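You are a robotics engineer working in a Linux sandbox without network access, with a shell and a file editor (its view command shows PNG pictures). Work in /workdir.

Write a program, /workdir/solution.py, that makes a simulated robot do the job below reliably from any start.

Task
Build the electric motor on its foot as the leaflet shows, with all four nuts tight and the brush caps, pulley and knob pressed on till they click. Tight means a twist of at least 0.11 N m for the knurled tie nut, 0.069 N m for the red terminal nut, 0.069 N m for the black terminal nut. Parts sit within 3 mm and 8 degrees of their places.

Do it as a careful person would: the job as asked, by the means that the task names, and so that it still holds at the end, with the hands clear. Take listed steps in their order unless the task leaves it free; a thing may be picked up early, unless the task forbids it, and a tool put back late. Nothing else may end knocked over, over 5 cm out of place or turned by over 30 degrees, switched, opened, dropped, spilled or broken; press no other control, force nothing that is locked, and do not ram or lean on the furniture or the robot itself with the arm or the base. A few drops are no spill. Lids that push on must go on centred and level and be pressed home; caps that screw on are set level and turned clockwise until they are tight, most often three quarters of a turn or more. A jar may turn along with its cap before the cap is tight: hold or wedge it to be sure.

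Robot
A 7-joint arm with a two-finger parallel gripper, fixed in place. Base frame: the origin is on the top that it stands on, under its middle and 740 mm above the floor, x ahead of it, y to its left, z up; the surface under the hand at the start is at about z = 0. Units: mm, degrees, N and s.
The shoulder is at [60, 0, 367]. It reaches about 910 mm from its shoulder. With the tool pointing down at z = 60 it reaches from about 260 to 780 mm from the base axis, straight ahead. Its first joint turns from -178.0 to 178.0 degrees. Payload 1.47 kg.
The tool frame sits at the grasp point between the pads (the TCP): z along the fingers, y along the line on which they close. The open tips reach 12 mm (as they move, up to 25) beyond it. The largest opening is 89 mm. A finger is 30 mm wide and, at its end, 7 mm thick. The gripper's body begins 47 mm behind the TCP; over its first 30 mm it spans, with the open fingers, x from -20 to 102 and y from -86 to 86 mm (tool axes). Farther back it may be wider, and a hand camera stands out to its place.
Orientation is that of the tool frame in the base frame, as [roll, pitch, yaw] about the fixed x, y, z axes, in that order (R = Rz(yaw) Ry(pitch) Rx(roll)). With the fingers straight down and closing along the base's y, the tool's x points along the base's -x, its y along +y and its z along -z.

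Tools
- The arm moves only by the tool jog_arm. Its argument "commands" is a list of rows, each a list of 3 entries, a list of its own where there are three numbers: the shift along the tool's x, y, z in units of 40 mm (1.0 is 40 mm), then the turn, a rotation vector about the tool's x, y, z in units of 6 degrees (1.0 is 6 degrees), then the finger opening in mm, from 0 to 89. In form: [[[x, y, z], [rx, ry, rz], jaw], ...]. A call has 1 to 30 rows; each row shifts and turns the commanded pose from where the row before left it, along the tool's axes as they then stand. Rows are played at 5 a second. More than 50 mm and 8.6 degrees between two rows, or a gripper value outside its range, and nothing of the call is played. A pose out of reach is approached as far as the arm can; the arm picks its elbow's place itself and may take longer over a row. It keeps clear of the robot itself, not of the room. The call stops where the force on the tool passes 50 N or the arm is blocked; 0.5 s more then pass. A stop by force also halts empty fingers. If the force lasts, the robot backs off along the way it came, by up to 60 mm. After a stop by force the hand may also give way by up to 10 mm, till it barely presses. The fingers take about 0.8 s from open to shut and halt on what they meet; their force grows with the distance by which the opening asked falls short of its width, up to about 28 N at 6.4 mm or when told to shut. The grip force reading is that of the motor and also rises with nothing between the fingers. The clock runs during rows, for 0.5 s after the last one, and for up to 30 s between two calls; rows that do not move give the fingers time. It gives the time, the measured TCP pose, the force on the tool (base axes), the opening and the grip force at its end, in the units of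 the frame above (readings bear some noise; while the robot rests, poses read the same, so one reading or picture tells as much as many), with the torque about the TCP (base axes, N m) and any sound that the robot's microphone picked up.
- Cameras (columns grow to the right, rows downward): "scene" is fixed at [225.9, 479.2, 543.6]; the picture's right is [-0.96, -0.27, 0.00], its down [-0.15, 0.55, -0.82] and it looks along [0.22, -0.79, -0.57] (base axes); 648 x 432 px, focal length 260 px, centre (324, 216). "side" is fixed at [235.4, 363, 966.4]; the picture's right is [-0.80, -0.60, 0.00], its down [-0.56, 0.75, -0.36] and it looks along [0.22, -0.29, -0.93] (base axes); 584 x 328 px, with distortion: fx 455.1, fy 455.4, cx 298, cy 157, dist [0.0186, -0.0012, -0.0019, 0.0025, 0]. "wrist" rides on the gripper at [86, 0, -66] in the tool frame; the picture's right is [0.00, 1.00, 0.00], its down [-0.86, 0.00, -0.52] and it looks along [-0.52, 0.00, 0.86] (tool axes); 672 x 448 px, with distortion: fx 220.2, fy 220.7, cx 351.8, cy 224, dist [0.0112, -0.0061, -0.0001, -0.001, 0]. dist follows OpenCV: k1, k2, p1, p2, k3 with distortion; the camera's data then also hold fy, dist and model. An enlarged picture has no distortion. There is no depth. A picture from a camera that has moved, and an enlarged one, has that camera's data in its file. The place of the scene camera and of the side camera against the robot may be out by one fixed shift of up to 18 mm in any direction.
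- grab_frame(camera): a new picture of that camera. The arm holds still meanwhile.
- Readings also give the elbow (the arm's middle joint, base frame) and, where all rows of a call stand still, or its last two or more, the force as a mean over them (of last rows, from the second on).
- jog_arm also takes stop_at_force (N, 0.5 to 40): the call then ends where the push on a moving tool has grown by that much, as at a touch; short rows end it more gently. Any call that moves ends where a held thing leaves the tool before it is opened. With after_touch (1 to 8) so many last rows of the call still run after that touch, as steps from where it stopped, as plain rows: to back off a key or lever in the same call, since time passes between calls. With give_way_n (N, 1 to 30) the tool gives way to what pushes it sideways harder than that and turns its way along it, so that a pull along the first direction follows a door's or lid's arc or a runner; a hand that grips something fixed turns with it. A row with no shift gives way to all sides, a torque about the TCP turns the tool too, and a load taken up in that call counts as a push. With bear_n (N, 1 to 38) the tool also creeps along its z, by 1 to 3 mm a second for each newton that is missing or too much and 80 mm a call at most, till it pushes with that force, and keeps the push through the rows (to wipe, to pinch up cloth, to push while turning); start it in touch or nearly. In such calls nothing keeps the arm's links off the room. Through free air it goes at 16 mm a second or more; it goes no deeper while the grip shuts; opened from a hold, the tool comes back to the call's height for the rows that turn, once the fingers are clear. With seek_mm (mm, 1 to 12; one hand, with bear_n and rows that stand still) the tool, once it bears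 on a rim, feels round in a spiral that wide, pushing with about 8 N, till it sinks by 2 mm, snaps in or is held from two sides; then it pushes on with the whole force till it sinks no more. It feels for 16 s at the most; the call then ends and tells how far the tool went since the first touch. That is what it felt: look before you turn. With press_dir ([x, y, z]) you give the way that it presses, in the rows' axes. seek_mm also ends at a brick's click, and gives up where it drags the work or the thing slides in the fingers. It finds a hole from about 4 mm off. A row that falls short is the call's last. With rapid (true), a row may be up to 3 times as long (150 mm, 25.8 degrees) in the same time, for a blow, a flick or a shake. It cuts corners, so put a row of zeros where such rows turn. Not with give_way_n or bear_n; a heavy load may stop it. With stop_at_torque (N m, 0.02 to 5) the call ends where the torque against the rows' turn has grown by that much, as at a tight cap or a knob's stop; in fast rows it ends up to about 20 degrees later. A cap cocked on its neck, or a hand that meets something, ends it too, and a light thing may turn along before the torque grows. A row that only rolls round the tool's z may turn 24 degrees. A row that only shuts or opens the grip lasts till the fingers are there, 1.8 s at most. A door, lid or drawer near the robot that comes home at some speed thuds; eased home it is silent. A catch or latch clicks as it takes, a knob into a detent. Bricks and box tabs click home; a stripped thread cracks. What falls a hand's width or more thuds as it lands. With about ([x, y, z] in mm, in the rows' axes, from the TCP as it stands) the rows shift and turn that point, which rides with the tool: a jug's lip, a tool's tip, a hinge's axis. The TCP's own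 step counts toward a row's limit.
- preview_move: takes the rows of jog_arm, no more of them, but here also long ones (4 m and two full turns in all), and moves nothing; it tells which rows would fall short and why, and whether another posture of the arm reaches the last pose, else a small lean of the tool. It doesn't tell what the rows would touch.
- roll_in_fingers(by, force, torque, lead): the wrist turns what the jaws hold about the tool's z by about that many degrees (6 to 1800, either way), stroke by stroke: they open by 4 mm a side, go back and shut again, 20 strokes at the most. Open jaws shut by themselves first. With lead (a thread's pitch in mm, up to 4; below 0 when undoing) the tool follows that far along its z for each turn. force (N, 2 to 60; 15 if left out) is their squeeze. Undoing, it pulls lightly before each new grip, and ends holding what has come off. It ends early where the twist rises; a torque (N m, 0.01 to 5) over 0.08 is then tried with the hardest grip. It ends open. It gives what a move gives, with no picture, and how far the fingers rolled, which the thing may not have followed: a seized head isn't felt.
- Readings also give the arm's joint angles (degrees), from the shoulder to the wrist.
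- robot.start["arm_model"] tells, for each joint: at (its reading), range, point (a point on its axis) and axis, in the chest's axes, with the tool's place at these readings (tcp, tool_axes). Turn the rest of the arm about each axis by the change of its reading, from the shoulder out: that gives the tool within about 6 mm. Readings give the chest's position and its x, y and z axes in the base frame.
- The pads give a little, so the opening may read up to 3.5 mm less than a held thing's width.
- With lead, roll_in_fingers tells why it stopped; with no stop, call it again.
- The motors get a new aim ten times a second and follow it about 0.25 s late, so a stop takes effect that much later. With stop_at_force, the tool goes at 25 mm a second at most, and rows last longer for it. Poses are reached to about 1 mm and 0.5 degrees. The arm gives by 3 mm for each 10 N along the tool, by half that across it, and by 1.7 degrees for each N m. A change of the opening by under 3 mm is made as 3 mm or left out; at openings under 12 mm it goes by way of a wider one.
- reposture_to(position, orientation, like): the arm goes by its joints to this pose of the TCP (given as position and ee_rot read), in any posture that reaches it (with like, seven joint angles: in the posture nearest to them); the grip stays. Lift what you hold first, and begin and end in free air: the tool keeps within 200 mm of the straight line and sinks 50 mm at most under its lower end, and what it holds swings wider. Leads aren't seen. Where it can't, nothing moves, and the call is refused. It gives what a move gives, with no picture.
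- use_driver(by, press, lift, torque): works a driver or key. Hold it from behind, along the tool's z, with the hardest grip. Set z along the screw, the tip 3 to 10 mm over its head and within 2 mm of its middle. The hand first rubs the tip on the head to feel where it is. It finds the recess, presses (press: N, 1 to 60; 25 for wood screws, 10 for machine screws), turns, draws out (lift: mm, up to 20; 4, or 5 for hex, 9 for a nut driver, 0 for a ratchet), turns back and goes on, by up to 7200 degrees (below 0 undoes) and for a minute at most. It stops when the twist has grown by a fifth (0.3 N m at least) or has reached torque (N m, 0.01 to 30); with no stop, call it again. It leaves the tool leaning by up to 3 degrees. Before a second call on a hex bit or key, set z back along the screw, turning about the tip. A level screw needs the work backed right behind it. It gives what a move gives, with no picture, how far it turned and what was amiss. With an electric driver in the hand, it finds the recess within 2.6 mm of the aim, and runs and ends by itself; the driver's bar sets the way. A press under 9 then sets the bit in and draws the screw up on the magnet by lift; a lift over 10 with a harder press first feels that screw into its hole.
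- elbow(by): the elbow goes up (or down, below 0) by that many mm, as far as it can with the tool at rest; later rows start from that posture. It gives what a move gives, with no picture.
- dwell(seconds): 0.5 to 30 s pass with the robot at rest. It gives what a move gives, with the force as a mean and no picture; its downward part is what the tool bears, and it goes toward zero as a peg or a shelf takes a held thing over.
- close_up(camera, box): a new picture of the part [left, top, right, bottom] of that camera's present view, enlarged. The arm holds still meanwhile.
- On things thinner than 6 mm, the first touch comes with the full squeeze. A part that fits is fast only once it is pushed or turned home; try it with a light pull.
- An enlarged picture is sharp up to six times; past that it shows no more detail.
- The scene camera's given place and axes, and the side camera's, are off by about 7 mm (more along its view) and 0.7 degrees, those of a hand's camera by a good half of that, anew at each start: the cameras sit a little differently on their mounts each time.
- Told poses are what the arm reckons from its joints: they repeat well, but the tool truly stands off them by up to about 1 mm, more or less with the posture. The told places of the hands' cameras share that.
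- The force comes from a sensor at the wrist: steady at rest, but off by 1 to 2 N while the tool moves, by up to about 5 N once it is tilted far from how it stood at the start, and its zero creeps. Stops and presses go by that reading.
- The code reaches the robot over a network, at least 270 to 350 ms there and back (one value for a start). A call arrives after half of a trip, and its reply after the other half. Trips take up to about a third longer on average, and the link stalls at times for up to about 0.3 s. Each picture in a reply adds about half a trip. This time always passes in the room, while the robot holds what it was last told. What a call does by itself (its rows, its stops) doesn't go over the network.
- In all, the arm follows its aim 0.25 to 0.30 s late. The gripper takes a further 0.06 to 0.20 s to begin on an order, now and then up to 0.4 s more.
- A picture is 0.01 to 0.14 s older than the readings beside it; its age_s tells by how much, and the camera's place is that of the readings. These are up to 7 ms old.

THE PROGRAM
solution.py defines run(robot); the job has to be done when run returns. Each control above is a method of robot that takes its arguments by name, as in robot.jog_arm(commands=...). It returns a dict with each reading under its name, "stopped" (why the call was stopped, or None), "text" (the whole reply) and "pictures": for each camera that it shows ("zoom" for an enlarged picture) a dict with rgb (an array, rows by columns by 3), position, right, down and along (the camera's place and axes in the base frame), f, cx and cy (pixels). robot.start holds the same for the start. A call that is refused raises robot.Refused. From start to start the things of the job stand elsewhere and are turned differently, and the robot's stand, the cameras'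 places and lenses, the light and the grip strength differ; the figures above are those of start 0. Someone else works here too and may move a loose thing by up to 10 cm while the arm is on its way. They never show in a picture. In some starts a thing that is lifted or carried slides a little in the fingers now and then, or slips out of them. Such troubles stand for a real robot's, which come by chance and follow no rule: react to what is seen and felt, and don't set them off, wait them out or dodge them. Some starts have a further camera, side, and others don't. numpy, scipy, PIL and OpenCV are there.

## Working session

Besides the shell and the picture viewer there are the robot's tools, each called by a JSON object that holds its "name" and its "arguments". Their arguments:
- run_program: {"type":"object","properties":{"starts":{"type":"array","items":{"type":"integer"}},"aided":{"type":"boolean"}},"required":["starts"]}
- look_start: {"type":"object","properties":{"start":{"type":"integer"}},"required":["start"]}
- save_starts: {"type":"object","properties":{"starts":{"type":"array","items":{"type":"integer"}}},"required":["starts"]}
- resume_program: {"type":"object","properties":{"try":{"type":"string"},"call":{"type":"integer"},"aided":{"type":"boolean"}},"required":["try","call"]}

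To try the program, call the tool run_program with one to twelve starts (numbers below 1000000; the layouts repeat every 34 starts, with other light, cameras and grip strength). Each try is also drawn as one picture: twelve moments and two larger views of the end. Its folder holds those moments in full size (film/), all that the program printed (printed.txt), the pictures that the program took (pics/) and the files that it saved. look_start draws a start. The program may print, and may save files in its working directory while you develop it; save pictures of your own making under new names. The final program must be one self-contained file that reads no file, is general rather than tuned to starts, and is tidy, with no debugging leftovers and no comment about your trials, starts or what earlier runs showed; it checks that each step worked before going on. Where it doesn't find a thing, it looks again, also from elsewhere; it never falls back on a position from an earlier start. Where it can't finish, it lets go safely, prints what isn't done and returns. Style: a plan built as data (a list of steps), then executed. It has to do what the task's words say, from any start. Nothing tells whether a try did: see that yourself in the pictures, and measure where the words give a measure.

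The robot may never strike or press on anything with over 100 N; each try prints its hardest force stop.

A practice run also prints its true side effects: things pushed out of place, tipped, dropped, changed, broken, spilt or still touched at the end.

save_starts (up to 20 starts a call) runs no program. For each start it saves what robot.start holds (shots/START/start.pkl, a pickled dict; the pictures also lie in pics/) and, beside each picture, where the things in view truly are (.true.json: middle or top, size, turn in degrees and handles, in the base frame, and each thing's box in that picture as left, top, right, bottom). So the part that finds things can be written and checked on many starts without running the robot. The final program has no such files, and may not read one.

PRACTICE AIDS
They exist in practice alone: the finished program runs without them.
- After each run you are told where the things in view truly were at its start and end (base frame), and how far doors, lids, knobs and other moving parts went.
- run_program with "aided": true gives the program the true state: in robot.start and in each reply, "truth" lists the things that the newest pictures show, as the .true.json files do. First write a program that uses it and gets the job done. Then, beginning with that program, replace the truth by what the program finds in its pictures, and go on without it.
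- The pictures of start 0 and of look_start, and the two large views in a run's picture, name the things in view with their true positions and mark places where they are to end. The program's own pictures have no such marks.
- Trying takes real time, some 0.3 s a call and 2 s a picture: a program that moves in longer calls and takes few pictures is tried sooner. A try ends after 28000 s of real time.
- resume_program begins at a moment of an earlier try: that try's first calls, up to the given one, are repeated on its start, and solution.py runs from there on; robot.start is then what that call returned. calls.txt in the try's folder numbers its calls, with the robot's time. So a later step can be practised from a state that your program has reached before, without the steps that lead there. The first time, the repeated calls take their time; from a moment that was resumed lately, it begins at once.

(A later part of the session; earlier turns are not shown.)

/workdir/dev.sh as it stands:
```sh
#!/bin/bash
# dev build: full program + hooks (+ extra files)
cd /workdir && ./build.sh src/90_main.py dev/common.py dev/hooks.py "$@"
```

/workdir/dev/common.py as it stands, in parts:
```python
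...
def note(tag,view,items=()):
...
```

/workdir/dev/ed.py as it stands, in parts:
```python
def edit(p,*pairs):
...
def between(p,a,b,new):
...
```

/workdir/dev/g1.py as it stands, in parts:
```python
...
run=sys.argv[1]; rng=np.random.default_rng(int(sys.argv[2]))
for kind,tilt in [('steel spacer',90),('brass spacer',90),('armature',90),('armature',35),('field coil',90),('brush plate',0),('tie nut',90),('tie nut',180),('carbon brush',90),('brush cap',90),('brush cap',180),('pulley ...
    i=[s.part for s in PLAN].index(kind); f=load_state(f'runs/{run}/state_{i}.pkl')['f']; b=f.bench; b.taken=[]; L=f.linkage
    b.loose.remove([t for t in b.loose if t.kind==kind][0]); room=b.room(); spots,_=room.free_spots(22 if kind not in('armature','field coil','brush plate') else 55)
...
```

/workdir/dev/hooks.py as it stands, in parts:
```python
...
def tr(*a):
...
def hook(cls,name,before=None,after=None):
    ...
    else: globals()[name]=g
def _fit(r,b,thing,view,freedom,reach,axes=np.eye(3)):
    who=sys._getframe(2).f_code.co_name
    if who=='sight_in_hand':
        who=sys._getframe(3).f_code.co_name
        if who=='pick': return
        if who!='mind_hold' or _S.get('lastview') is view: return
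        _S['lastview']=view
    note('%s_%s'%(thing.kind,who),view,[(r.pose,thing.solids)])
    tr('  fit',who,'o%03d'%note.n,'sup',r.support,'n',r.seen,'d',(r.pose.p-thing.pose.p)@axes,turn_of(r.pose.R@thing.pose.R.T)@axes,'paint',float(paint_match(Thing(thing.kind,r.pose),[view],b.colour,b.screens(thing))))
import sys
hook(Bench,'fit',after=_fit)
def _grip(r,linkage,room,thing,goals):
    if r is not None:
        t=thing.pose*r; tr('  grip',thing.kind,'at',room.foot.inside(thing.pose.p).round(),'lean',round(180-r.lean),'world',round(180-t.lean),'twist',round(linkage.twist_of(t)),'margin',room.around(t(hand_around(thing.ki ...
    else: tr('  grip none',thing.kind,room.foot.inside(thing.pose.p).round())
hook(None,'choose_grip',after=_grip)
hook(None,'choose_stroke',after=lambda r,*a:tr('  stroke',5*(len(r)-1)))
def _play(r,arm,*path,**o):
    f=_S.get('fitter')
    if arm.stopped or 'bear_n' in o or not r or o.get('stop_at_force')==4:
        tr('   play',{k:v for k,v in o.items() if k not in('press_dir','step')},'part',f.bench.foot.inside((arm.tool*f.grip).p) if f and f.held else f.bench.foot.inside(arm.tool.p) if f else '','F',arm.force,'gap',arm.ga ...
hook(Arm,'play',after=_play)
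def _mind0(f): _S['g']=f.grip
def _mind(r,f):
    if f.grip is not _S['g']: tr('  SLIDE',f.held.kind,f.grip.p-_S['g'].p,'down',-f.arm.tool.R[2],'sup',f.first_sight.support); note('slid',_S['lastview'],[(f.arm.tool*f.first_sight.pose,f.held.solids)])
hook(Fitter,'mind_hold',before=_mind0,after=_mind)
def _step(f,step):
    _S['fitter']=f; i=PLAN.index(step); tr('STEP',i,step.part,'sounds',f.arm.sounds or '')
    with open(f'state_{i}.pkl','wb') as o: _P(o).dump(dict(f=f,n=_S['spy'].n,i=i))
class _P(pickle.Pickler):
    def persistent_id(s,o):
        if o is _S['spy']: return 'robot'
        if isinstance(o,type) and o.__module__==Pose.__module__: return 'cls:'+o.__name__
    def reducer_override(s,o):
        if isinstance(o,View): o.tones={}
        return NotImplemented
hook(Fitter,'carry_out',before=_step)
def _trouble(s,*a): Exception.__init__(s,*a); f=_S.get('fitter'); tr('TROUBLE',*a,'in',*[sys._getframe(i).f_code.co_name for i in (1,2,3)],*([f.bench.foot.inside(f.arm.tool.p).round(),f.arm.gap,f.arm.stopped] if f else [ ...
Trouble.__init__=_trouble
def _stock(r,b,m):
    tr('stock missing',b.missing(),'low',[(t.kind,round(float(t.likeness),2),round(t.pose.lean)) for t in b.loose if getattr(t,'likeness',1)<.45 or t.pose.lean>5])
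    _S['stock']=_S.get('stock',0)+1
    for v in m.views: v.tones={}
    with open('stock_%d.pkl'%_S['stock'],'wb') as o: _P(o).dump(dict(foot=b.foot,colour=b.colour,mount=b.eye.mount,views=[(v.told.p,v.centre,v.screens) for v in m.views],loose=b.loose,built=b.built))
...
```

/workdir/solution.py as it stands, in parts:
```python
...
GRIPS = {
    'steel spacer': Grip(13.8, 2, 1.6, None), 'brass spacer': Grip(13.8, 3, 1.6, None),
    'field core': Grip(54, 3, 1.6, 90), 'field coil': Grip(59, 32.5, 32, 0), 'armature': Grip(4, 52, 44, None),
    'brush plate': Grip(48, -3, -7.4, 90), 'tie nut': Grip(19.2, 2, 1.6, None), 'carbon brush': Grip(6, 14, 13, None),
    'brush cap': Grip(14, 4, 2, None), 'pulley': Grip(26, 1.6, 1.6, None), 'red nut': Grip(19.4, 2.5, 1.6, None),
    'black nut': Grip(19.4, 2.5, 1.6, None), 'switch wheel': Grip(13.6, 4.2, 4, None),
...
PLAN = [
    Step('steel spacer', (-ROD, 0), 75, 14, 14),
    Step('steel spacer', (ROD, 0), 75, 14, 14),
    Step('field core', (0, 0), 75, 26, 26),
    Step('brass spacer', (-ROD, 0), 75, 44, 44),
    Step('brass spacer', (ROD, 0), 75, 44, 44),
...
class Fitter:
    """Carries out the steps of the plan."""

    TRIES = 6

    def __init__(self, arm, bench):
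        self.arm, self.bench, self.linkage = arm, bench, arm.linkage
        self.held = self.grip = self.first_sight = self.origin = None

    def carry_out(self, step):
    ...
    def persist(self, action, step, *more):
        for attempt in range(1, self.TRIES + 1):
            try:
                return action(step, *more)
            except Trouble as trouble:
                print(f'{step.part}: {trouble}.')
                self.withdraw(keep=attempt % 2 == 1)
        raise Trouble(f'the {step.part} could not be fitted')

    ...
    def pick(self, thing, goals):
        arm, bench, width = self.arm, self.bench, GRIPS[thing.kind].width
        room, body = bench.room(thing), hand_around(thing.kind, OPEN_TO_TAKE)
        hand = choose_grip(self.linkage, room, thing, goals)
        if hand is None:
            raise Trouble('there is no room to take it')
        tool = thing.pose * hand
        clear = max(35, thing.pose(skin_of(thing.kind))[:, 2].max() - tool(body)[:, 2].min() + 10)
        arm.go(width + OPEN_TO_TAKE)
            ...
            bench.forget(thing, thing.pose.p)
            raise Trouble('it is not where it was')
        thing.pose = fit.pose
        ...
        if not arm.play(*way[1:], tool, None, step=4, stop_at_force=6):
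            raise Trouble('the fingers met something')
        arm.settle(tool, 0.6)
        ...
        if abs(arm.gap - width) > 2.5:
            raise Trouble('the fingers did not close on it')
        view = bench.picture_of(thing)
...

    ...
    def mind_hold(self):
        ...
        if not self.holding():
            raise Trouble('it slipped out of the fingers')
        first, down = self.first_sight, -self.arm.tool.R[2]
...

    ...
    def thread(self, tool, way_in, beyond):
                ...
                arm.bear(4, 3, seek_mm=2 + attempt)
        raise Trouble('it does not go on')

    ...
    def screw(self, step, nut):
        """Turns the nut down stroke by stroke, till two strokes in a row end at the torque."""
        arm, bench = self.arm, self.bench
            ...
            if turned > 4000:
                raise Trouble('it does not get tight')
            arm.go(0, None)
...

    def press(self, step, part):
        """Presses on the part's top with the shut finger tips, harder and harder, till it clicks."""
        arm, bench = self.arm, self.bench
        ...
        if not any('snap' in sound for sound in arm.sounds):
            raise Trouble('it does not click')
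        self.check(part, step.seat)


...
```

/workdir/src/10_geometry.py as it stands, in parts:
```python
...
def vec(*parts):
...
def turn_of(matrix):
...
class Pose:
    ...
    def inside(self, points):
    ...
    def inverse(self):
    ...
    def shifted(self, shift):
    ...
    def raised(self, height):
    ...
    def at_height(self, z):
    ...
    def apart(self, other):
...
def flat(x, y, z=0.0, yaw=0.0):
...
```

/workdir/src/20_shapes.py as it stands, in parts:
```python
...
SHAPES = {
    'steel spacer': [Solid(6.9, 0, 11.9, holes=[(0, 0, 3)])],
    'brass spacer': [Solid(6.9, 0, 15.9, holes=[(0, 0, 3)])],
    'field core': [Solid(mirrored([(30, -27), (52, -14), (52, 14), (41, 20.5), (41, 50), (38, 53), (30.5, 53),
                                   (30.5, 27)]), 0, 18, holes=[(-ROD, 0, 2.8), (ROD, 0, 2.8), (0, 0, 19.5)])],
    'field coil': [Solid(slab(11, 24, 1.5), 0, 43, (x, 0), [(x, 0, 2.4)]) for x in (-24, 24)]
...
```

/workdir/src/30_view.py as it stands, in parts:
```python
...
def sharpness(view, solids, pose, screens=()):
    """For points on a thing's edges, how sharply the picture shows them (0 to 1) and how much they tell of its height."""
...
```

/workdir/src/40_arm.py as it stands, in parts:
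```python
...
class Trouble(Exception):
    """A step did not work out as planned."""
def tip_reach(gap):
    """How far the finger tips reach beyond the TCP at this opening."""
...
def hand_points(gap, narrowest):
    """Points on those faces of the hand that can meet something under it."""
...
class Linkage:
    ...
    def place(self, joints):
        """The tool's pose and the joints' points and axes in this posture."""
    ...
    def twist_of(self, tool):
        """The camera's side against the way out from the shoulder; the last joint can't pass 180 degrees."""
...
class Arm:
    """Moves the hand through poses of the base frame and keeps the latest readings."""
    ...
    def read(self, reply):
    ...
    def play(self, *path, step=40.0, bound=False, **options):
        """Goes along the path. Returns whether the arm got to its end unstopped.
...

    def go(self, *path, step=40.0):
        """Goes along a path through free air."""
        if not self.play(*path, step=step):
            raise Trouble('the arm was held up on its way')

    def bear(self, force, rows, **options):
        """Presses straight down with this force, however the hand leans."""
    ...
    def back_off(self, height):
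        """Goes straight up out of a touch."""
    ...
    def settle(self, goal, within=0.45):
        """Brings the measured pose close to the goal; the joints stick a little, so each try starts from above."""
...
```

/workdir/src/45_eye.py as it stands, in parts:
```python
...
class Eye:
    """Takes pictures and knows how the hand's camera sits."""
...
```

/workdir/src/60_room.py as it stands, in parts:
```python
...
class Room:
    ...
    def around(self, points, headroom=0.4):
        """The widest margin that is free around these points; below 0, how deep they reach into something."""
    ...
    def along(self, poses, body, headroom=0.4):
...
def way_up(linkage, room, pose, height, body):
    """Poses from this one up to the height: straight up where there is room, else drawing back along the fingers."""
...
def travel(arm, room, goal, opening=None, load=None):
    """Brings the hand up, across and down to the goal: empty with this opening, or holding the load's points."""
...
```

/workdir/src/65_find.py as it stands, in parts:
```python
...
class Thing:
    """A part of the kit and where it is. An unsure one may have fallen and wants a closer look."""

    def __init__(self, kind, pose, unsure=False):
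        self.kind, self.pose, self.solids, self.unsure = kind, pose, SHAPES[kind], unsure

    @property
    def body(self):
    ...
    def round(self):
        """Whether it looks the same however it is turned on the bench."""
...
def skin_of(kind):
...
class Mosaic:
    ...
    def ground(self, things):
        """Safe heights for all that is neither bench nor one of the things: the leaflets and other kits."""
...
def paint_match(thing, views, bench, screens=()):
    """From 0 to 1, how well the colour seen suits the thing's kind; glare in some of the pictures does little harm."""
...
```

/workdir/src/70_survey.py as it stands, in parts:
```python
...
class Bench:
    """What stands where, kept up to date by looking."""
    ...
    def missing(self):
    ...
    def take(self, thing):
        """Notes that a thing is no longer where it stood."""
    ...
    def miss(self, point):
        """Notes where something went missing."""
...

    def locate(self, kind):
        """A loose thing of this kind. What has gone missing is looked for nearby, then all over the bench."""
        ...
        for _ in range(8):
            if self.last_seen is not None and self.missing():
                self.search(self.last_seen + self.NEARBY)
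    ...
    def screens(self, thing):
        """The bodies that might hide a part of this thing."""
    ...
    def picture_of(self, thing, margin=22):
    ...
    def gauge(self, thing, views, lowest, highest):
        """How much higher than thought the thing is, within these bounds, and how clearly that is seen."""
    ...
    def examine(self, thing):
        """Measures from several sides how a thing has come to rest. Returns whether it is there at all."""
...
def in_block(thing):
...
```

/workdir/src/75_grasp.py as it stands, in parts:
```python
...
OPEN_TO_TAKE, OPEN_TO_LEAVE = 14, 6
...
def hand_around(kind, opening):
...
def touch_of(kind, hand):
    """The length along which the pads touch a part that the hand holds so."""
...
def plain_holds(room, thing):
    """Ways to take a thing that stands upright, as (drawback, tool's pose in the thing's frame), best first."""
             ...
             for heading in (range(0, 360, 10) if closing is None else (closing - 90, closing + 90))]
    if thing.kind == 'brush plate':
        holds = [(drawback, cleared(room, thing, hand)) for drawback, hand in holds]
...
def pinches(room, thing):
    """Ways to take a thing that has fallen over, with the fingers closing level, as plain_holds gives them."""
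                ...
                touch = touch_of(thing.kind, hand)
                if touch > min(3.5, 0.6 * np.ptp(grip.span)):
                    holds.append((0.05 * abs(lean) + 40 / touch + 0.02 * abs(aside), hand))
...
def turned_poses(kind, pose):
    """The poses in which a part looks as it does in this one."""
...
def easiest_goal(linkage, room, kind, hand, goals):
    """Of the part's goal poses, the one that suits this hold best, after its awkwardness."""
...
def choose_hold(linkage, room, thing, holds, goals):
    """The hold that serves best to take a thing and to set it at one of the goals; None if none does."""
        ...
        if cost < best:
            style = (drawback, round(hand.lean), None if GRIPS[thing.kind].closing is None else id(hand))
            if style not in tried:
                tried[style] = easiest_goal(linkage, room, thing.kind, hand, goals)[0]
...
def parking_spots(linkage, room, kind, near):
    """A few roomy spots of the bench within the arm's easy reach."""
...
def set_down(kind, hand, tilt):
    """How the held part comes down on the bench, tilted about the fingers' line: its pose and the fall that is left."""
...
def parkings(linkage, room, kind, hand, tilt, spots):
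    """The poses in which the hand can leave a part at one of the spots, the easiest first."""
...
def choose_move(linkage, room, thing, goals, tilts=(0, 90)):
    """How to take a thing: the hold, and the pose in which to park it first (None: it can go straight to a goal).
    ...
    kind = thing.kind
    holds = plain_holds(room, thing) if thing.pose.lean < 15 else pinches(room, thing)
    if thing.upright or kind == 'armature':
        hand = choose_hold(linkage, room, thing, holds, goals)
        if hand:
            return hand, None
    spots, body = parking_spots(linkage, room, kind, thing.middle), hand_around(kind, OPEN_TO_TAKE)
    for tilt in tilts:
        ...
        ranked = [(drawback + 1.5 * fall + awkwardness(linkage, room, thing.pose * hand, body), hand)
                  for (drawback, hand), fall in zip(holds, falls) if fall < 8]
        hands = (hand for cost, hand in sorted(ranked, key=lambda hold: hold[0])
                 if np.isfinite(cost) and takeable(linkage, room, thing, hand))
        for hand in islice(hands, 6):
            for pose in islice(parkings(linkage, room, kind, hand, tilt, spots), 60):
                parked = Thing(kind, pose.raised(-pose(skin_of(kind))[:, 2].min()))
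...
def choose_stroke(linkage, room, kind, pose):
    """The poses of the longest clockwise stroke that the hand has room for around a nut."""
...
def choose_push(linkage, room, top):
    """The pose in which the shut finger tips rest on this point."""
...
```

```bash
cd /workdir && cat > src/80_fitter.py <<'EOF'
# ---------------------------------------------------------------- the handwork

class Fitter:
    """Carries out the steps of the plan."""

    TRIES = 8

    def __init__(self, arm, bench):
        self.arm, self.bench, self.linkage = arm, bench, arm.linkage
        self.held, self.grip, self.misfits = None, None, 0

    def carry_out(self, step):
        part = None
        self.arm.sounds.clear()
        for _ in range(self.TRIES):
            try:
                if part not in self.bench.built:
                    part = self.set_part(step)
                if step.torque or step.click:
                    (self.screw if step.torque else self.press)(step, part)
                return
            except Trouble as trouble:
                print(f'The {step.part}: {trouble}.')
                self.withdraw(step)
        raise Trouble(f'the {step.part} could not be fitted')

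    def goals(self, step):
        return turned_poses(step.part, self.bench.foot * flat(*step.at, step.rest))

    def set_part(self, step):
        """Fetches a part, by way of the bench if it has to be turned up, and sets it at its place."""
        bench = self.bench
        if self.held and self.misfits > 1:
            self.put_aside()
        for _ in range(5):
            if self.held:
                return self.insert(step)
            thing = bench.locate(step.part)
            *at, height = bench.foot.inside(thing.pose.p)
            if thing.pose.lean < 6 and np.hypot(*np.subtract(at, step.at)) < 2 and step.seat - 2 < height < step.rest + 1.5:
                bench.take(thing)
                thing.pose = min(self.goals(step), key=lambda goal: goal.apart(thing.pose)[1])
                return self.check(thing, height, final=False)
            hand, parking = choose_move(self.linkage, bench.room(thing), thing, self.goals(step))
            if hand is None:
                bench.doubt(thing)
                raise Trouble('there is no room to take it')
            self.pick(thing, hand)
            if parking:
                self.park(parking)
        raise Trouble('it cannot be turned up')

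    def clear_of(self, thing, tool):
        """Poses up from the tool's till the open fingers are well above the thing."""
        body = hand_around(thing.kind, OPEN_TO_TAKE)
        rise = max(35, thing.pose(skin_of(thing.kind))[:, 2].max() - tool(body)[:, 2].min() + 10)
        return way_up(self.linkage, self.bench.room(thing), tool, tool.p[2] + rise, body)

    def pick(self, thing, hand):
        arm, bench, width = self.arm, self.bench, GRIPS[thing.kind].width
        travel(arm, bench.room(), self.clear_of(thing, thing.pose * hand)[-1], width + OPEN_TO_TAKE)
        turning = 0 if thing.round else 5
        fit = bench.fit(thing, [bench.picture_of(thing, 30)], [3, 3, 0, 0, 0, turning], 4)
        if fit.support < 0.35:
            bench.take(thing)
            bench.miss(thing.pose.p)
            raise Trouble('it is not where it was')
        thing.pose = fit.pose
        try:
            self.close_on(thing, thing.pose * hand)
        except Trouble:
            thing.shunned.append(thing.pose * hand)
            bench.doubt(thing)
            raise
        thing.pose = bench.fit(thing, [bench.picture_of(thing)], [1, 1, 0, 0, 0, turning], 1.5).pose
        bench.take(thing)
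        self.held, self.grip, self.misfits = thing, arm.tool.inverse() * thing.pose, 0
        if not arm.play(arm.aim.raised(12), step=4, stop_at_force=15):
            raise Trouble('it does not come up with the hand')

    def close_on(self, thing, tool):
        """Lowers the open fingers around a thing and shuts them. Where the thing lies low, they feel for the ground."""
        arm, width = self.arm, GRIPS[thing.kind].width
        way = self.clear_of(thing, tool)[::-1]
        feeling = self.bench.room(thing).around(tool(hand_around(thing.kind, OPEN_TO_TAKE)), 1.0) < 0
        stretch = max(tip_reach(width) - tip_reach(width + OPEN_TO_TAKE), 0) * -tool.R[2, 2]
        arm.go(way[0], None)
        if arm.play(*way[1:], tool.raised(3 * feeling), None, step=4, stop_at_force=6) and feeling:
            arm.play(tool.raised(-2 - stretch), None, step=0.7, stop_at_force=3)
        if not arm.stopped:
            arm.settle(tool, 0.6)
        elif arm.tool.p[2] < tool.p[2] + 1.8:
            arm.back_off(0.6 + stretch)
        else:
            raise Trouble('the fingers met something')
        arm.go(max(width - 8, 0), None, bound=True)
        if abs(arm.gap - width) > 2.5:
            raise Trouble('the fingers did not close on it')

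    def carry(self, pose):
        """Brings the held part to this pose, then looks whether it has slid down in the fingers and allows for it."""
        arm, bench, part = self.arm, self.bench, self.held
        travel(arm, bench.room(), pose * self.grip.inverse(), load=self.grip(skin_of(part.kind)))
        part.pose = arm.tool * self.grip
        rise, clarity = bench.gauge(part, [bench.picture_of(part, 40)], -16, 3)
        if clarity > 0.4 and rise < -1.9:
            self.grip = arm.tool.inverse() * part.pose.raised(rise)

    def let_go(self, pose):
        """Opens the fingers and draws them away from the part, which is then expected at this pose."""
        arm, part = self.arm, self.held
        arm.go(arm.gap + OPEN_TO_LEAVE, None, bound=True)
        self.held, part.pose, part.unsure = None, pose, True
        self.bench.loose.append(part)
        arm.go(*self.clear_of(part, arm.aim), None, step=12)

    def park(self, pose):
        """Sets the held part down on the bench."""
        arm, kind = self.arm, self.held.kind
        self.carry(pose.raised(22))
        tool, fall = pose * self.grip.inverse(), pose(skin_of(kind))[:, 2].min()
        if arm.play(tool.raised(4), None, step=3, stop_at_force=5):
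            arm.play(tool.raised(-fall - 3), None, step=0.7, stop_at_force=3)
        self.mind_hold()
        arm.back_off(0.5)
        self.let_go(pose.raised(-fall))

    def put_aside(self):
        kind, hand, room = self.held.kind, self.grip.inverse(), self.bench.room()
        tilt = min((0, 90, 180), key=lambda tilt: set_down(kind, hand, tilt)[1])
        spots = parking_spots(self.linkage, room, kind, self.arm.tool.p)
        pose = next(parkings(self.linkage, room, kind, hand, tilt, spots), None)
        if pose is None:
            raise Trouble('there is no room to set it down')
        self.park(pose)

    def holding(self):
        return self.held and abs(self.arm.gap - GRIPS[self.held.kind].width) < 2.5

    def mind_hold(self):
        if not self.holding():
            raise Trouble('it slipped out of the fingers')

    def insert(self, step):
        arm, bench, part = self.arm, self.bench, self.held
        self.misfits += 1
        goal = easiest_goal(self.linkage, bench.room(), part.kind, self.grip.inverse(), self.goals(step))[1]
        if goal is None:
            raise Trouble('the hand has no room at its place')
        way_in = step.entry - step.rest
        self.carry(goal.raised(way_in + 20))
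        tool, first = goal * self.grip.inverse(), np.zeros(3)
        if part.kind == 'brush plate':
            shaft = next(thing for thing in bench.built if thing.kind == 'armature')
            first = vec((shaft.pose([0, 0, 86]) - goal.p)[:2], 0)
        if arm.play(tool.shifted(first).raised(way_in + 4), None, step=4, stop_at_force=6):
            arm.settle(tool.shifted(first).raised(way_in + 4))
        if first.any():
            self.thread(tool.p[2] + way_in - 6, 2.5, 0)
            arm.go(tool.raised(way_in - 8), step=1, bound=True)
        self.thread(tool.p[2], min(2.5, 0.6 * way_in), 1.5 if step.rest == step.seat or step.torque or step.click else 0)
        self.let_go(goal)
        bench.take(part)
        return self.check(part, step.rest if step.torque or step.click else step.seat)

    def thread(self, height, short, beyond):
        """Lowers the held part till the tool is at most this short of the height, feeling for the hole where it stops."""
        arm = self.arm
        for seek in (2, 3, 4, None):
            arm.play(arm.aim.at_height(height - beyond), None, step=1, stop_at_force=4)
            self.mind_hold()
            if arm.tool.p[2] < height + short:
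                return
            if seek:
                arm.bear(4, 3, seek_mm=seek)
        raise Trouble('it does not go on')

    def check(self, part, height, final=True):
        """Looks whether the part sits at its place and height; if so it counts as built, else it wants a closer look."""
        bench = self.bench
        bench.built = [thing for thing in bench.built if thing is not part]
        part.pose = part.pose.at_height(height)
        views = [bench.picture_of(part, 30)]
        if part.kind == 'armature':
            part.pose = bench.fit(part, views, [0.3, 0.3, 0.3, 3, 3, 0], 4).pose
        rise, clarity = bench.gauge(part, views, -5, 10)
        if final and (clarity < 0.3 or abs(rise) > 2):
            part.unsure = True
            bench.loose.append(part)
            raise Trouble('it does not seem to sit at its place')
        bench.built.append(part)
        return part

    def screw(self, step, nut):
        """Turns the nut down stroke by stroke, till two strokes in a row end at the torque."""
        arm, bench, opening = self.arm, self.bench, GRIPS[nut.kind].width + OPEN_TO_LEAVE
        stroke = choose_stroke(self.linkage, bench.room(nut), nut.kind, nut.pose.at_height(step.seat))
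        travel(arm, bench.room(), stroke[0].raised(25), opening)
        if not arm.play(stroke[0], None, step=4, stop_at_force=6):
            raise Trouble('the fingers met something')
        turned, stops = 0, 0
        while stops < 2:
            if turned > 4000:
                raise Trouble('it does not get tight')
            arm.go(0, None, bound=True)
            if abs(arm.gap - GRIPS[nut.kind].width) > 2.5:
                break
            arm.play(*stroke[1::1 if stops else 2], stop_at_torque=step.torque)
            stops = stops + 1 if arm.stopped else 0
            reached = int(np.argmin([hand.apart(arm.tool)[1] for hand in stroke]))
            turned += 5 * max(reached, 1)
            arm.go(opening, *stroke[:reached][::-2], stroke[0])
        arm.go(opening, arm.aim.raised(30), None, step=12)
        self.check(nut, step.seat)
        if stops < 2:
            raise Trouble('the fingers did not close on it')

    def clicked(self):
        return any('snap' in sound for sound in self.arm.sounds)

    def press(self, step, part):
        """Presses on the part's top with the shut finger tips, harder and harder, till it clicks."""
        arm, bench = self.arm, self.bench
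        tool = choose_push(self.linkage, bench.room(part), part.pose([0, 0, skin_of(part.kind)[:, 2].max()]))
        travel(arm, bench.room(), tool.raised(25), 0)
        if arm.play(tool.raised(5), None, step=4, stop_at_force=6):
            arm.play(tool.raised(-4), None, step=1, stop_at_force=4)
        for force in (12, 18, 24, 30, 36) if arm.stopped else ():
            if not self.clicked():
                arm.bear(force, 8)
        arm.back_off(20)
        arm.go(GRIPS[part.kind].width + OPEN_TO_LEAVE, None)
        self.check(part, step.seat)
        if not self.clicked():
            raise Trouble('it does not click')

    def withdraw(self, step=None):
        """Takes the hand up and away from its work, with the part if it still holds one that comes along."""
        arm, bench = self.arm, self.bench
        arm.play(None, None, bound=True)
        if self.holding():
            arm.play(arm.aim.raised(15), None, step=3, stop_at_force=15)
        if self.held and (arm.stopped or not self.holding()):
            self.lose(step)
        if not self.held and arm.jaw < arm.gap - 1:
            arm.play(arm.gap + OPEN_TO_LEAVE, None, bound=True)
        body = hand_points(round(arm.gap), round(arm.gap))
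        arm.play(*way_up(self.linkage, bench.room(), arm.tool, max(arm.tool.p[2] + 20, 180), body), None, step=12)
        if self.held and not self.holding():
            self.lose(step)

    def lose(self, step):
        """Notes where the part that has left the hand may be: stuck where it was, down its pin, or somewhere near."""
        part, self.held = self.held, None
        part.pose, part.unsure = self.arm.tool * self.grip, True
        if abs(self.arm.gap - GRIPS[part.kind].width) < 2.5:
            self.bench.loose.append(part)
        elif step and np.linalg.norm((part.pose.p - self.goals(step)[0].p)[:2]) < 4:
            part.pose = part.pose.at_height(step.rest)
            self.bench.loose.append(part)
        else:
            self.bench.miss(part.pose.p)

    def finish(self):
        """Leaves the hand empty and clear of everything."""
        try:
            if self.held:
                self.put_aside()
        except Trouble as trouble:
            print(f'The part in the hand: {trouble}.')
        self.withdraw()
EOF
cat > src/90_main.py <<'EOF'
def run(robot):
    arm, fitter, done = Arm(robot), None, 0
    try:
        fitter = Fitter(arm, Bench(arm, Eye(robot, arm)))
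        for step in PLAN:
            fitter.carry_out(step)
            done += 1
        print('The motor is built.')
    except Trouble as trouble:
        print(f'Stopped, as {trouble}. Not done: {", ".join(step.part for step in PLAN[done:])}.')
    if fitter:
        fitter.finish()
EOF
cat dev/ed.py; cat dev/lib.py | head -80
python3 - <<'EOF'
exec(open('/workdir/dev/ed.py').read())
edit('/workdir/src/40_arm.py',('''    def go(self, *path, step=40.0):
        """Goes along a path through free air."""
        if not self.play(*path, step=step):''','''    def go(self, *path, **manner):
        """Goes along a path on which nothing is to be met."""
        if not self.play(*path, **manner):'''))
edit('/workdir/src/65_find.py',('''        self.kind, self.pose, self.solids, self.unsure = kind, pose, SHAPES[kind], unsure
''','''        self.kind, self.pose, self.solids, self.unsure = kind, pose, SHAPES[kind], unsure
        self.shunned = []
'''),('''An unsure one may have fallen and wants a closer look."""''','''An unsure one wants a closer look; shunned are the holds that failed on it."""'''))
edit('/workdir/src/70_survey.py',('''    def locate(self, kind):''','''    def doubt(self, thing):
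        """Notes that a thing and its surroundings need another look."""
        thing.unsure = not in_block(thing)
        self.miss(thing.pose.p)

    def locate(self, kind):'''),('if self.last_seen is not None and self.missing():','if self.last_seen is not None:'))
edit('/workdir/src/75_grasp.py',('min(3.5, 0.6 * np.ptp(grip.span))','min(3.5, 0.6 * np.ptp(grip.span), 0.45 * grip.width)'),
('''    holds = plain_holds(room, thing) if thing.pose.lean < 15 else pinches(room, thing)
    if thing.upright or kind == 'armature':
        hand = choose_hold(linkage, room, thing, holds, goals)
        if hand:
            return hand, None
''','''    holds = [(drawback + 25 * sum((thing.pose * hand).apart(tool)[1] < 15 for tool in thing.shunned), hand)
             for drawback, hand in (plain_holds if thing.pose.lean < 15 else pinches)(room, thing)]
    if thing.pose.lean < 6 or kind in ('armature', 'carbon brush'):
        hand = choose_hold(linkage, room, thing, holds, goals)
        if hand:
            return hand, None
'''),('islice(hands, 6)','islice(hands, 4)'),('spots), 60)','spots), 30)'))
EOF
sed -i "s/for kind,tilt in \[/for kind,tilt in eval(sys.argv[3]) if len(sys.argv)>3 else [/; s/b.taken=\[\];/b.taken=[]; [setattr(t,'shunned',[]) for t in b.loose];/" dev/g1.py; time timeout 500 python3 dev/g1.py 026_start44 0 "[('carbon brush',90)]*6"
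```

```text
def edit(p,*pairs):
    s=open(p).read()
    for a,b in pairs:
        assert s.count(a)==1,(p,a,s.count(a)); s=s.replace(a,b)
    open(p,'w').write(s)
def between(p,a,b,new):
    s=open(p).read(); i=s.index(a); j=s.index(b,i) if b else len(s); open(p,'w').write(s[:i]+new+s[j:])
import glob, pickle, sys, os
sys.path.insert(0,'/workdir')
for _f in sorted(glob.glob('/workdir/src/[0-8]*.py')): exec(compile(open(_f).read(),_f,'exec'))
from mont import mont
def overlay(view, items, up=1, color=(0,255,0), crop=None):
    im=cv2.resize(view.rgb,None,fx=up,fy=up,interpolation=cv2.INTER_CUBIC)[:,:,::-1].copy()
    for it in items:
        pose,solids=it[:2]
        pts,n=view.edges(solids,pose,1.0 if up*view.scale(pose.p)>4 else 2.0)
        for u in (view.project(pose(pts))+.5)*up-.5: cv2.circle(im,tuple(np.round(u*8).astype(int)),5,it[2] if len(it)>2 else color,-1,cv2.LINE_AA,3)
    if crop is not None:
        u=((view.project(crop[0])+.5)*up).astype(int); h=crop[1]; im=cv2.copyMakeBorder(im,h,h,h,h,0)[max(0,u[1]):max(0,u[1])+2*h,max(0,u[0]):max(0,u[0])+2*h]
    return im
def ortho(view,pose,half,res,step=5):
    gx=np.arange(-half[0],half[0]+1e-6,res); gy=np.arange(half[1],-half[1]-1e-6,-res); X,Y=np.meshgrid(gx,gy)
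    im=view.sample(view.project(pose(np.stack([X,Y,0*X],-1))))[:,:,::-1].copy()
    if step:
      for x in np.arange(-(half[0]//step)*step,half[0],step):
        u=int(round((x+half[0])/res)); im[::4,u]=(0,255,255) if x else (0,0,255); cv2.putText(im,'%d'%x,(u+1,10),0,.35,(255,255,0),1)
      for y in np.arange(-(half[1]//step)*step,half[1],step):
        v=min(int(round((half[1]-y)/res)),im.shape[0]-1); im[v,::4]=(0,255,255) if y else (0,0,255); cv2.putText(im,'%d'%y,(1,v-1),0,.35,(255,255,0),1)
    return im
def shape_fit(views, make, x0, reaches=(1.5,1,.6,.4,.3), sig=None, step=.6):
    """make(x)->(pose,solids). numeric fit of any parameters by distance to re-sampled edges"""
    x=np.array(x0,float); x0=x.copy()
    for reach in reaches:
        pose,solids=make(x); obs=[]
        for v in views:
            pts,n=v.edges(solids,pose,step)
            if not len(pts): continue
            px=v.project(pose(pts)); sc=v.scale(pose.p); off,st=v.find_edges(px,n,max(1.5,reach*sc)); 
            J=[]
            for i in range(len(x)):
                y=x.copy(); y[i]+=.002; p2,s2=make(y); eye=p2.inside(v.eye)
                q=np.vstack([e[0] for s in s2 for e in s.edges(eye,step)])
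                from scipy.spatial import cKDTree
                d,k=cKDTree(q).query(pts); j=((v.project(p2(q[k]))-px)*n).sum(1)/.002; j[d>.02]=0; J.append(j)
            obs.append((np.stack(J,1)/sc,off/sc,st))
        J=np.vstack([o[0] for o in obs]); r=np.hstack([o[1] for o in obs]); st=np.hstack([o[2] for o in obs]); m=np.zeros(len(x)); t=np.clip(st/.1,0,1)**2
        for _ in range(10):
            w=t/(1+((r-J@m)/(reach/3))**2)**1.5; m=np.linalg.solve(J.T@(J*w[:,None])+.05*np.eye(len(x)),J.T@(w*r))
        x+=m
    return x, np.median(np.abs(r-J@m))
np.set_printoptions(precision=2,suppress=True,linewidth=160)
import json
def load_pic(path):
    d=json.load(open(path[:-4]+'.json')); d=d.get('camera',d) if isinstance(d.get('camera'),dict) else d
    d['rgb']=cv2.imread(path)[:,:,::-1].copy(); return d
def load_run(run):
    L=pickle.load(open(f'/workdir/runs/{run}/log.pkl','rb')); files=sorted(glob.glob(f'/workdir/runs/{run}/pics/*.png')); pics=[load_pic(f) for f in files]
    mount=Pose(*L['mount']); foot=Pose(*L['foot'])
    for e in L['log']:
        k=[i for i,p in enumerate(pics) if np.allclose(p['position'],e['pos'],atol=.2) and np.allclose([p['cx']-.5,p['cy']-.5],e['c'],atol=.3)]
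        e['file']=files[k[0]]; e['tool']=Pose(*e['tool']); e['view']=View(pics[k[0]],mount,[(e['tool'],hand_solids(e['gap']))])
    return L['log'],foot,mount
def truth_of(n):
    th={}
    for f in glob.glob(f'/workdir/shots/{n%34}/pics/*.true.json'):
        for t in json.load(open(f))['things']: th[(t['name'],tuple(t['centre']))]=t
    return list(th.values())
class FakeRobot:
    def __init__(s,n): s.start=pickle.load(open(f'/workdir/shots/{n}/start.pkl','rb'))
def load_state(path):
    class U(pickle.Unpickler):
        def persistent_load(s,p): return None if p=='robot' else globals()[p[4:]]
        def find_class(s,m,n):
            return globals()[n] if n in ('Fit','Step','Grip') else super().find_class(m,n)
    return U(open(path,'rb')).load()
def wrist_view(f,path,gap):
    v=View(load_pic(path),f.bench.eye.mount); tool=v.told*f.bench.eye.seat.inverse(); v.screens=[(tool,hand_solids(gap))]; return v,tool
carbon brush 90  | pick 45 tw -74 touch 2.8 -> goal L 45 (1s)
carbon brush 90  | pick 28 tw -22 touch 3.5 -> park tilt 0 lean 61 tw 12 fall 4.9 (2s) | pick 0 tw 1 touch 10.0 -> goal L 0 (0s)
carbon brush 90  | pick 0 tw -79 touch 20.2 -> park tilt 90 lean 0 tw 0 fall 0.0 (2s) | pick 28 tw 0 touch 3.5 -> park tilt 0 lean 61 tw 14 fall 4.9 (1s) | pick 0 tw 4 touch 10.0 -> goal L 0 (0s)
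carbon brush 90  | pick 0 tw -47 touch 20.2 -> park tilt 90 lean 0 tw 0 fall 0.0 (2s) | pick 28 tw 0 touch 3.5 -> park tilt 0 lean 61 tw 14 fall 4.9 (1s) | pick 0 tw 4 touch 10.0 -> goal L 0 (0s)
carbon brush 90  | pick 0 tw 59 touch 9.2 -> park tilt 89 lean 0 tw 0 fall 0.0 (2s) | pick 59 tw 0 touch 2.8 -> goal L 30 (1s)
carbon brush 90  | pick 0 tw -11 touch 20.2 -> park tilt 90 lean 0 tw -3 fall 0.0 (2s) | pick 59 tw -3 touch 2.8 -> goal L 30 (1s)
real	0m19.934s
user	0m19.208s
sys	0m0.210s
```

```bash
cd /workdir && python3 - <<'EOF'
exec(open('/workdir/dev/ed.py').read())
edit('/workdir/src/75_grasp.py',('if fall < 8]','if fall < min(8, 0.55 * GRIPS[kind].width)]'),
("""            style = (drawback, round(hand.lean), None if GRIPS[thing.kind].closing is None else id(hand))
""","""            grip = hand.inverse()
            style = tuple(vec(grip.p, grip.R[:, 2], grip.R[:, 0] * (GRIPS[thing.kind].closing is not None)).round(1))
"""))
edit('/workdir/src/80_fitter.py',("""            *at, height = bench.foot.inside(thing.pose.p)
            if thing.pose.lean < 6 and np.hypot(*np.subtract(at, step.at)) < 2 and step.seat - 2 < height < step.rest + 1.5:
                bench.take(thing)
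                thing.pose = min(self.goals(step), key=lambda goal: goal.apart(thing.pose)[1])
                return self.check(thing, height, final=False)
""","""            if self.sits(step, thing, step.rest):
                bench.take(thing)
                bench.built.append(thing)
                return thing
"""),
("""        return self.check(part, step.rest if step.torque or step.click else step.seat)
""","""        bench.built.append(part)
        self.check(step, part, step.rest if step.torque or step.click else step.seat)
        return part
"""),('self.check(nut, step.seat)','self.check(step, nut, step.seat)'),('self.check(part, step.seat)','self.check(step, part, step.seat)'))
between('/workdir/src/80_fitter.py','    def check(self','    def screw(','''    def sits(self, step, thing, highest):
        *at, height = self.bench.foot.inside(thing.pose.p)
        return thing.pose.lean < 6 and np.hypot(*np.subtract(at, step.at)) < 2 and step.seat - 2 < height < highest + 2

    def check(self, step, part, height):
        """Looks whether the part sits at its place and height, from several sides if one picture leaves doubt."""
        bench = self.bench
        part.pose, part.unsure = part.pose.at_height(height), False
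        views = [bench.picture_of(part, 30)]
        if part.kind == 'armature':
            part.pose = bench.fit(part, views, [0.3, 0.3, 0.3, 3, 3, 0], 4).pose
        rise, clarity = bench.gauge(part, views, -5, 10)
        if clarity > 0.3 and abs(rise) < 2:
            return
        due = part.pose
        if bench.examine(part) and self.sits(step, part, height):
            part.pose = due
            return
        bench.built.remove(part)
        bench.loose.append(part)
        part.unsure = True
        raise Trouble('it does not sit at its place')

''')
between('/workdir/dev/hooks.py','def _fit(','def _play(','''import sys
def _fit(r,b,thing,views,freedom,reach):
    who=sys._getframe(2).f_code.co_name
    if who=='examine': return
    note('%s_%s'%(thing.kind,who),views[0],[(r.pose,thing.solids)])
    tr('  fit',who,'o%03d'%note.n,'sup',r.support,'n',r.seen,'d',r.pose.p-thing.pose.p,turn_of(r.pose.R@thing.pose.R.T))
hook(Bench,'fit',after=_fit)
def _gauge(r,b,thing,views,lo,hi):
    who=sys._getframe(2).f_code.co_name
    note('%s_%s'%(thing.kind,who),views[0],[(thing.pose.raised(r[0]),thing.solids)])
    tr('  gauge',who,thing.kind,'o%03d'%note.n,'rise',float(r[0]),'clarity',float(r[1]),'SLIDE' if who=='carry' and r[0]<-1.9 and r[1]>.4 else '')
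hook(Bench,'gauge',after=_gauge)
def _around(r,b,thing): _S['around']=r
hook(Bench,'pictures_around',after=_around)
def _ex0(b,thing): _S['ex']=thing.pose
def _examine(r,b,thing):
    vs=_S['around']; sh=b.sharpness(thing,thing.pose,vs)[0]
    for v in vs: note('%s_examine'%thing.kind,v,[(thing.pose,thing.solids)]); v.tones={}
    tr('  EXAMINE',thing.kind,r,'o%03d'%note.n,'views',len(vs),'clarity',float(sh.sum()/(len(sh)+3)),'at',b.foot.inside(thing.pose.p),'lean',thing.pose.lean,'was',b.foot.inside(_S['ex'].p),_S['ex'].lean,'paint',float(paint_match(thing,vs,b.colour,b.screens(thing))))
    with open('examine_%03d.pkl'%note.n,'wb') as o: _P(o).dump(dict(views=vs,thing=thing,guess=_S['ex'],screens=b.screens(thing),colour=b.colour,foot=b.foot))
hook(Bench,'examine',before=_ex0,after=_examine)
def _move(r,linkage,room,thing,goals,tilts=None):
    if tilts is not None: return
    hand,park=r
    if hand is not None:
        t=thing.pose*hand; tr('  grip',thing.kind,'at',room.foot.inside(thing.pose.p).round(),'tilt',round(thing.pose.lean),'lean',round(180-hand.lean),'world',round(180-t.lean),'twist',round(linkage.twist_of(t)),'margin',room.around(t(hand_around(thing.kind,OPEN_TO_TAKE))),'touch',touch_of(thing.kind,hand),*(['PARK',room.foot.inside(park.p).round(),'tilt',round(park.lean),'fall',float(park(skin_of(thing.kind))[:,2].min())] if park else []))
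    else: tr('  grip none',thing.kind,room.foot.inside(thing.pose.p).round())
hook(None,'choose_move',after=_move)
hook(None,'choose_stroke',after=lambda r,*a:tr('  stroke',5*(len(r)-1)))
''')
between('/workdir/dev/hooks.py','def _mind0(','def _step(','')
edit('/workdir/dev/hooks.py',("""[(t.kind,round(float(t.likeness),2),round(t.pose.lean)) for t in b.loose if getattr(t,'likeness',1)<.45 or t.pose.lean>5]""","""[(t.kind,b.foot.inside(t.pose.p).round().tolist(),round(t.pose.lean)) for t in b.loose if t.unsure]"""),
("if arm.stopped or 'bear_n' in o or not r or o.get('stop_at_force')==4:","if arm.stopped and 'stop_at_torque' not in o or 'bear_n' in o or not r and not arm.stopped or o.get('stop_at_force') in (3,4):"),
("not in('press_dir','step')","not in('press_dir','step','bound')"))
EOF
./dev.sh
```

```text
2038 solution.py
```

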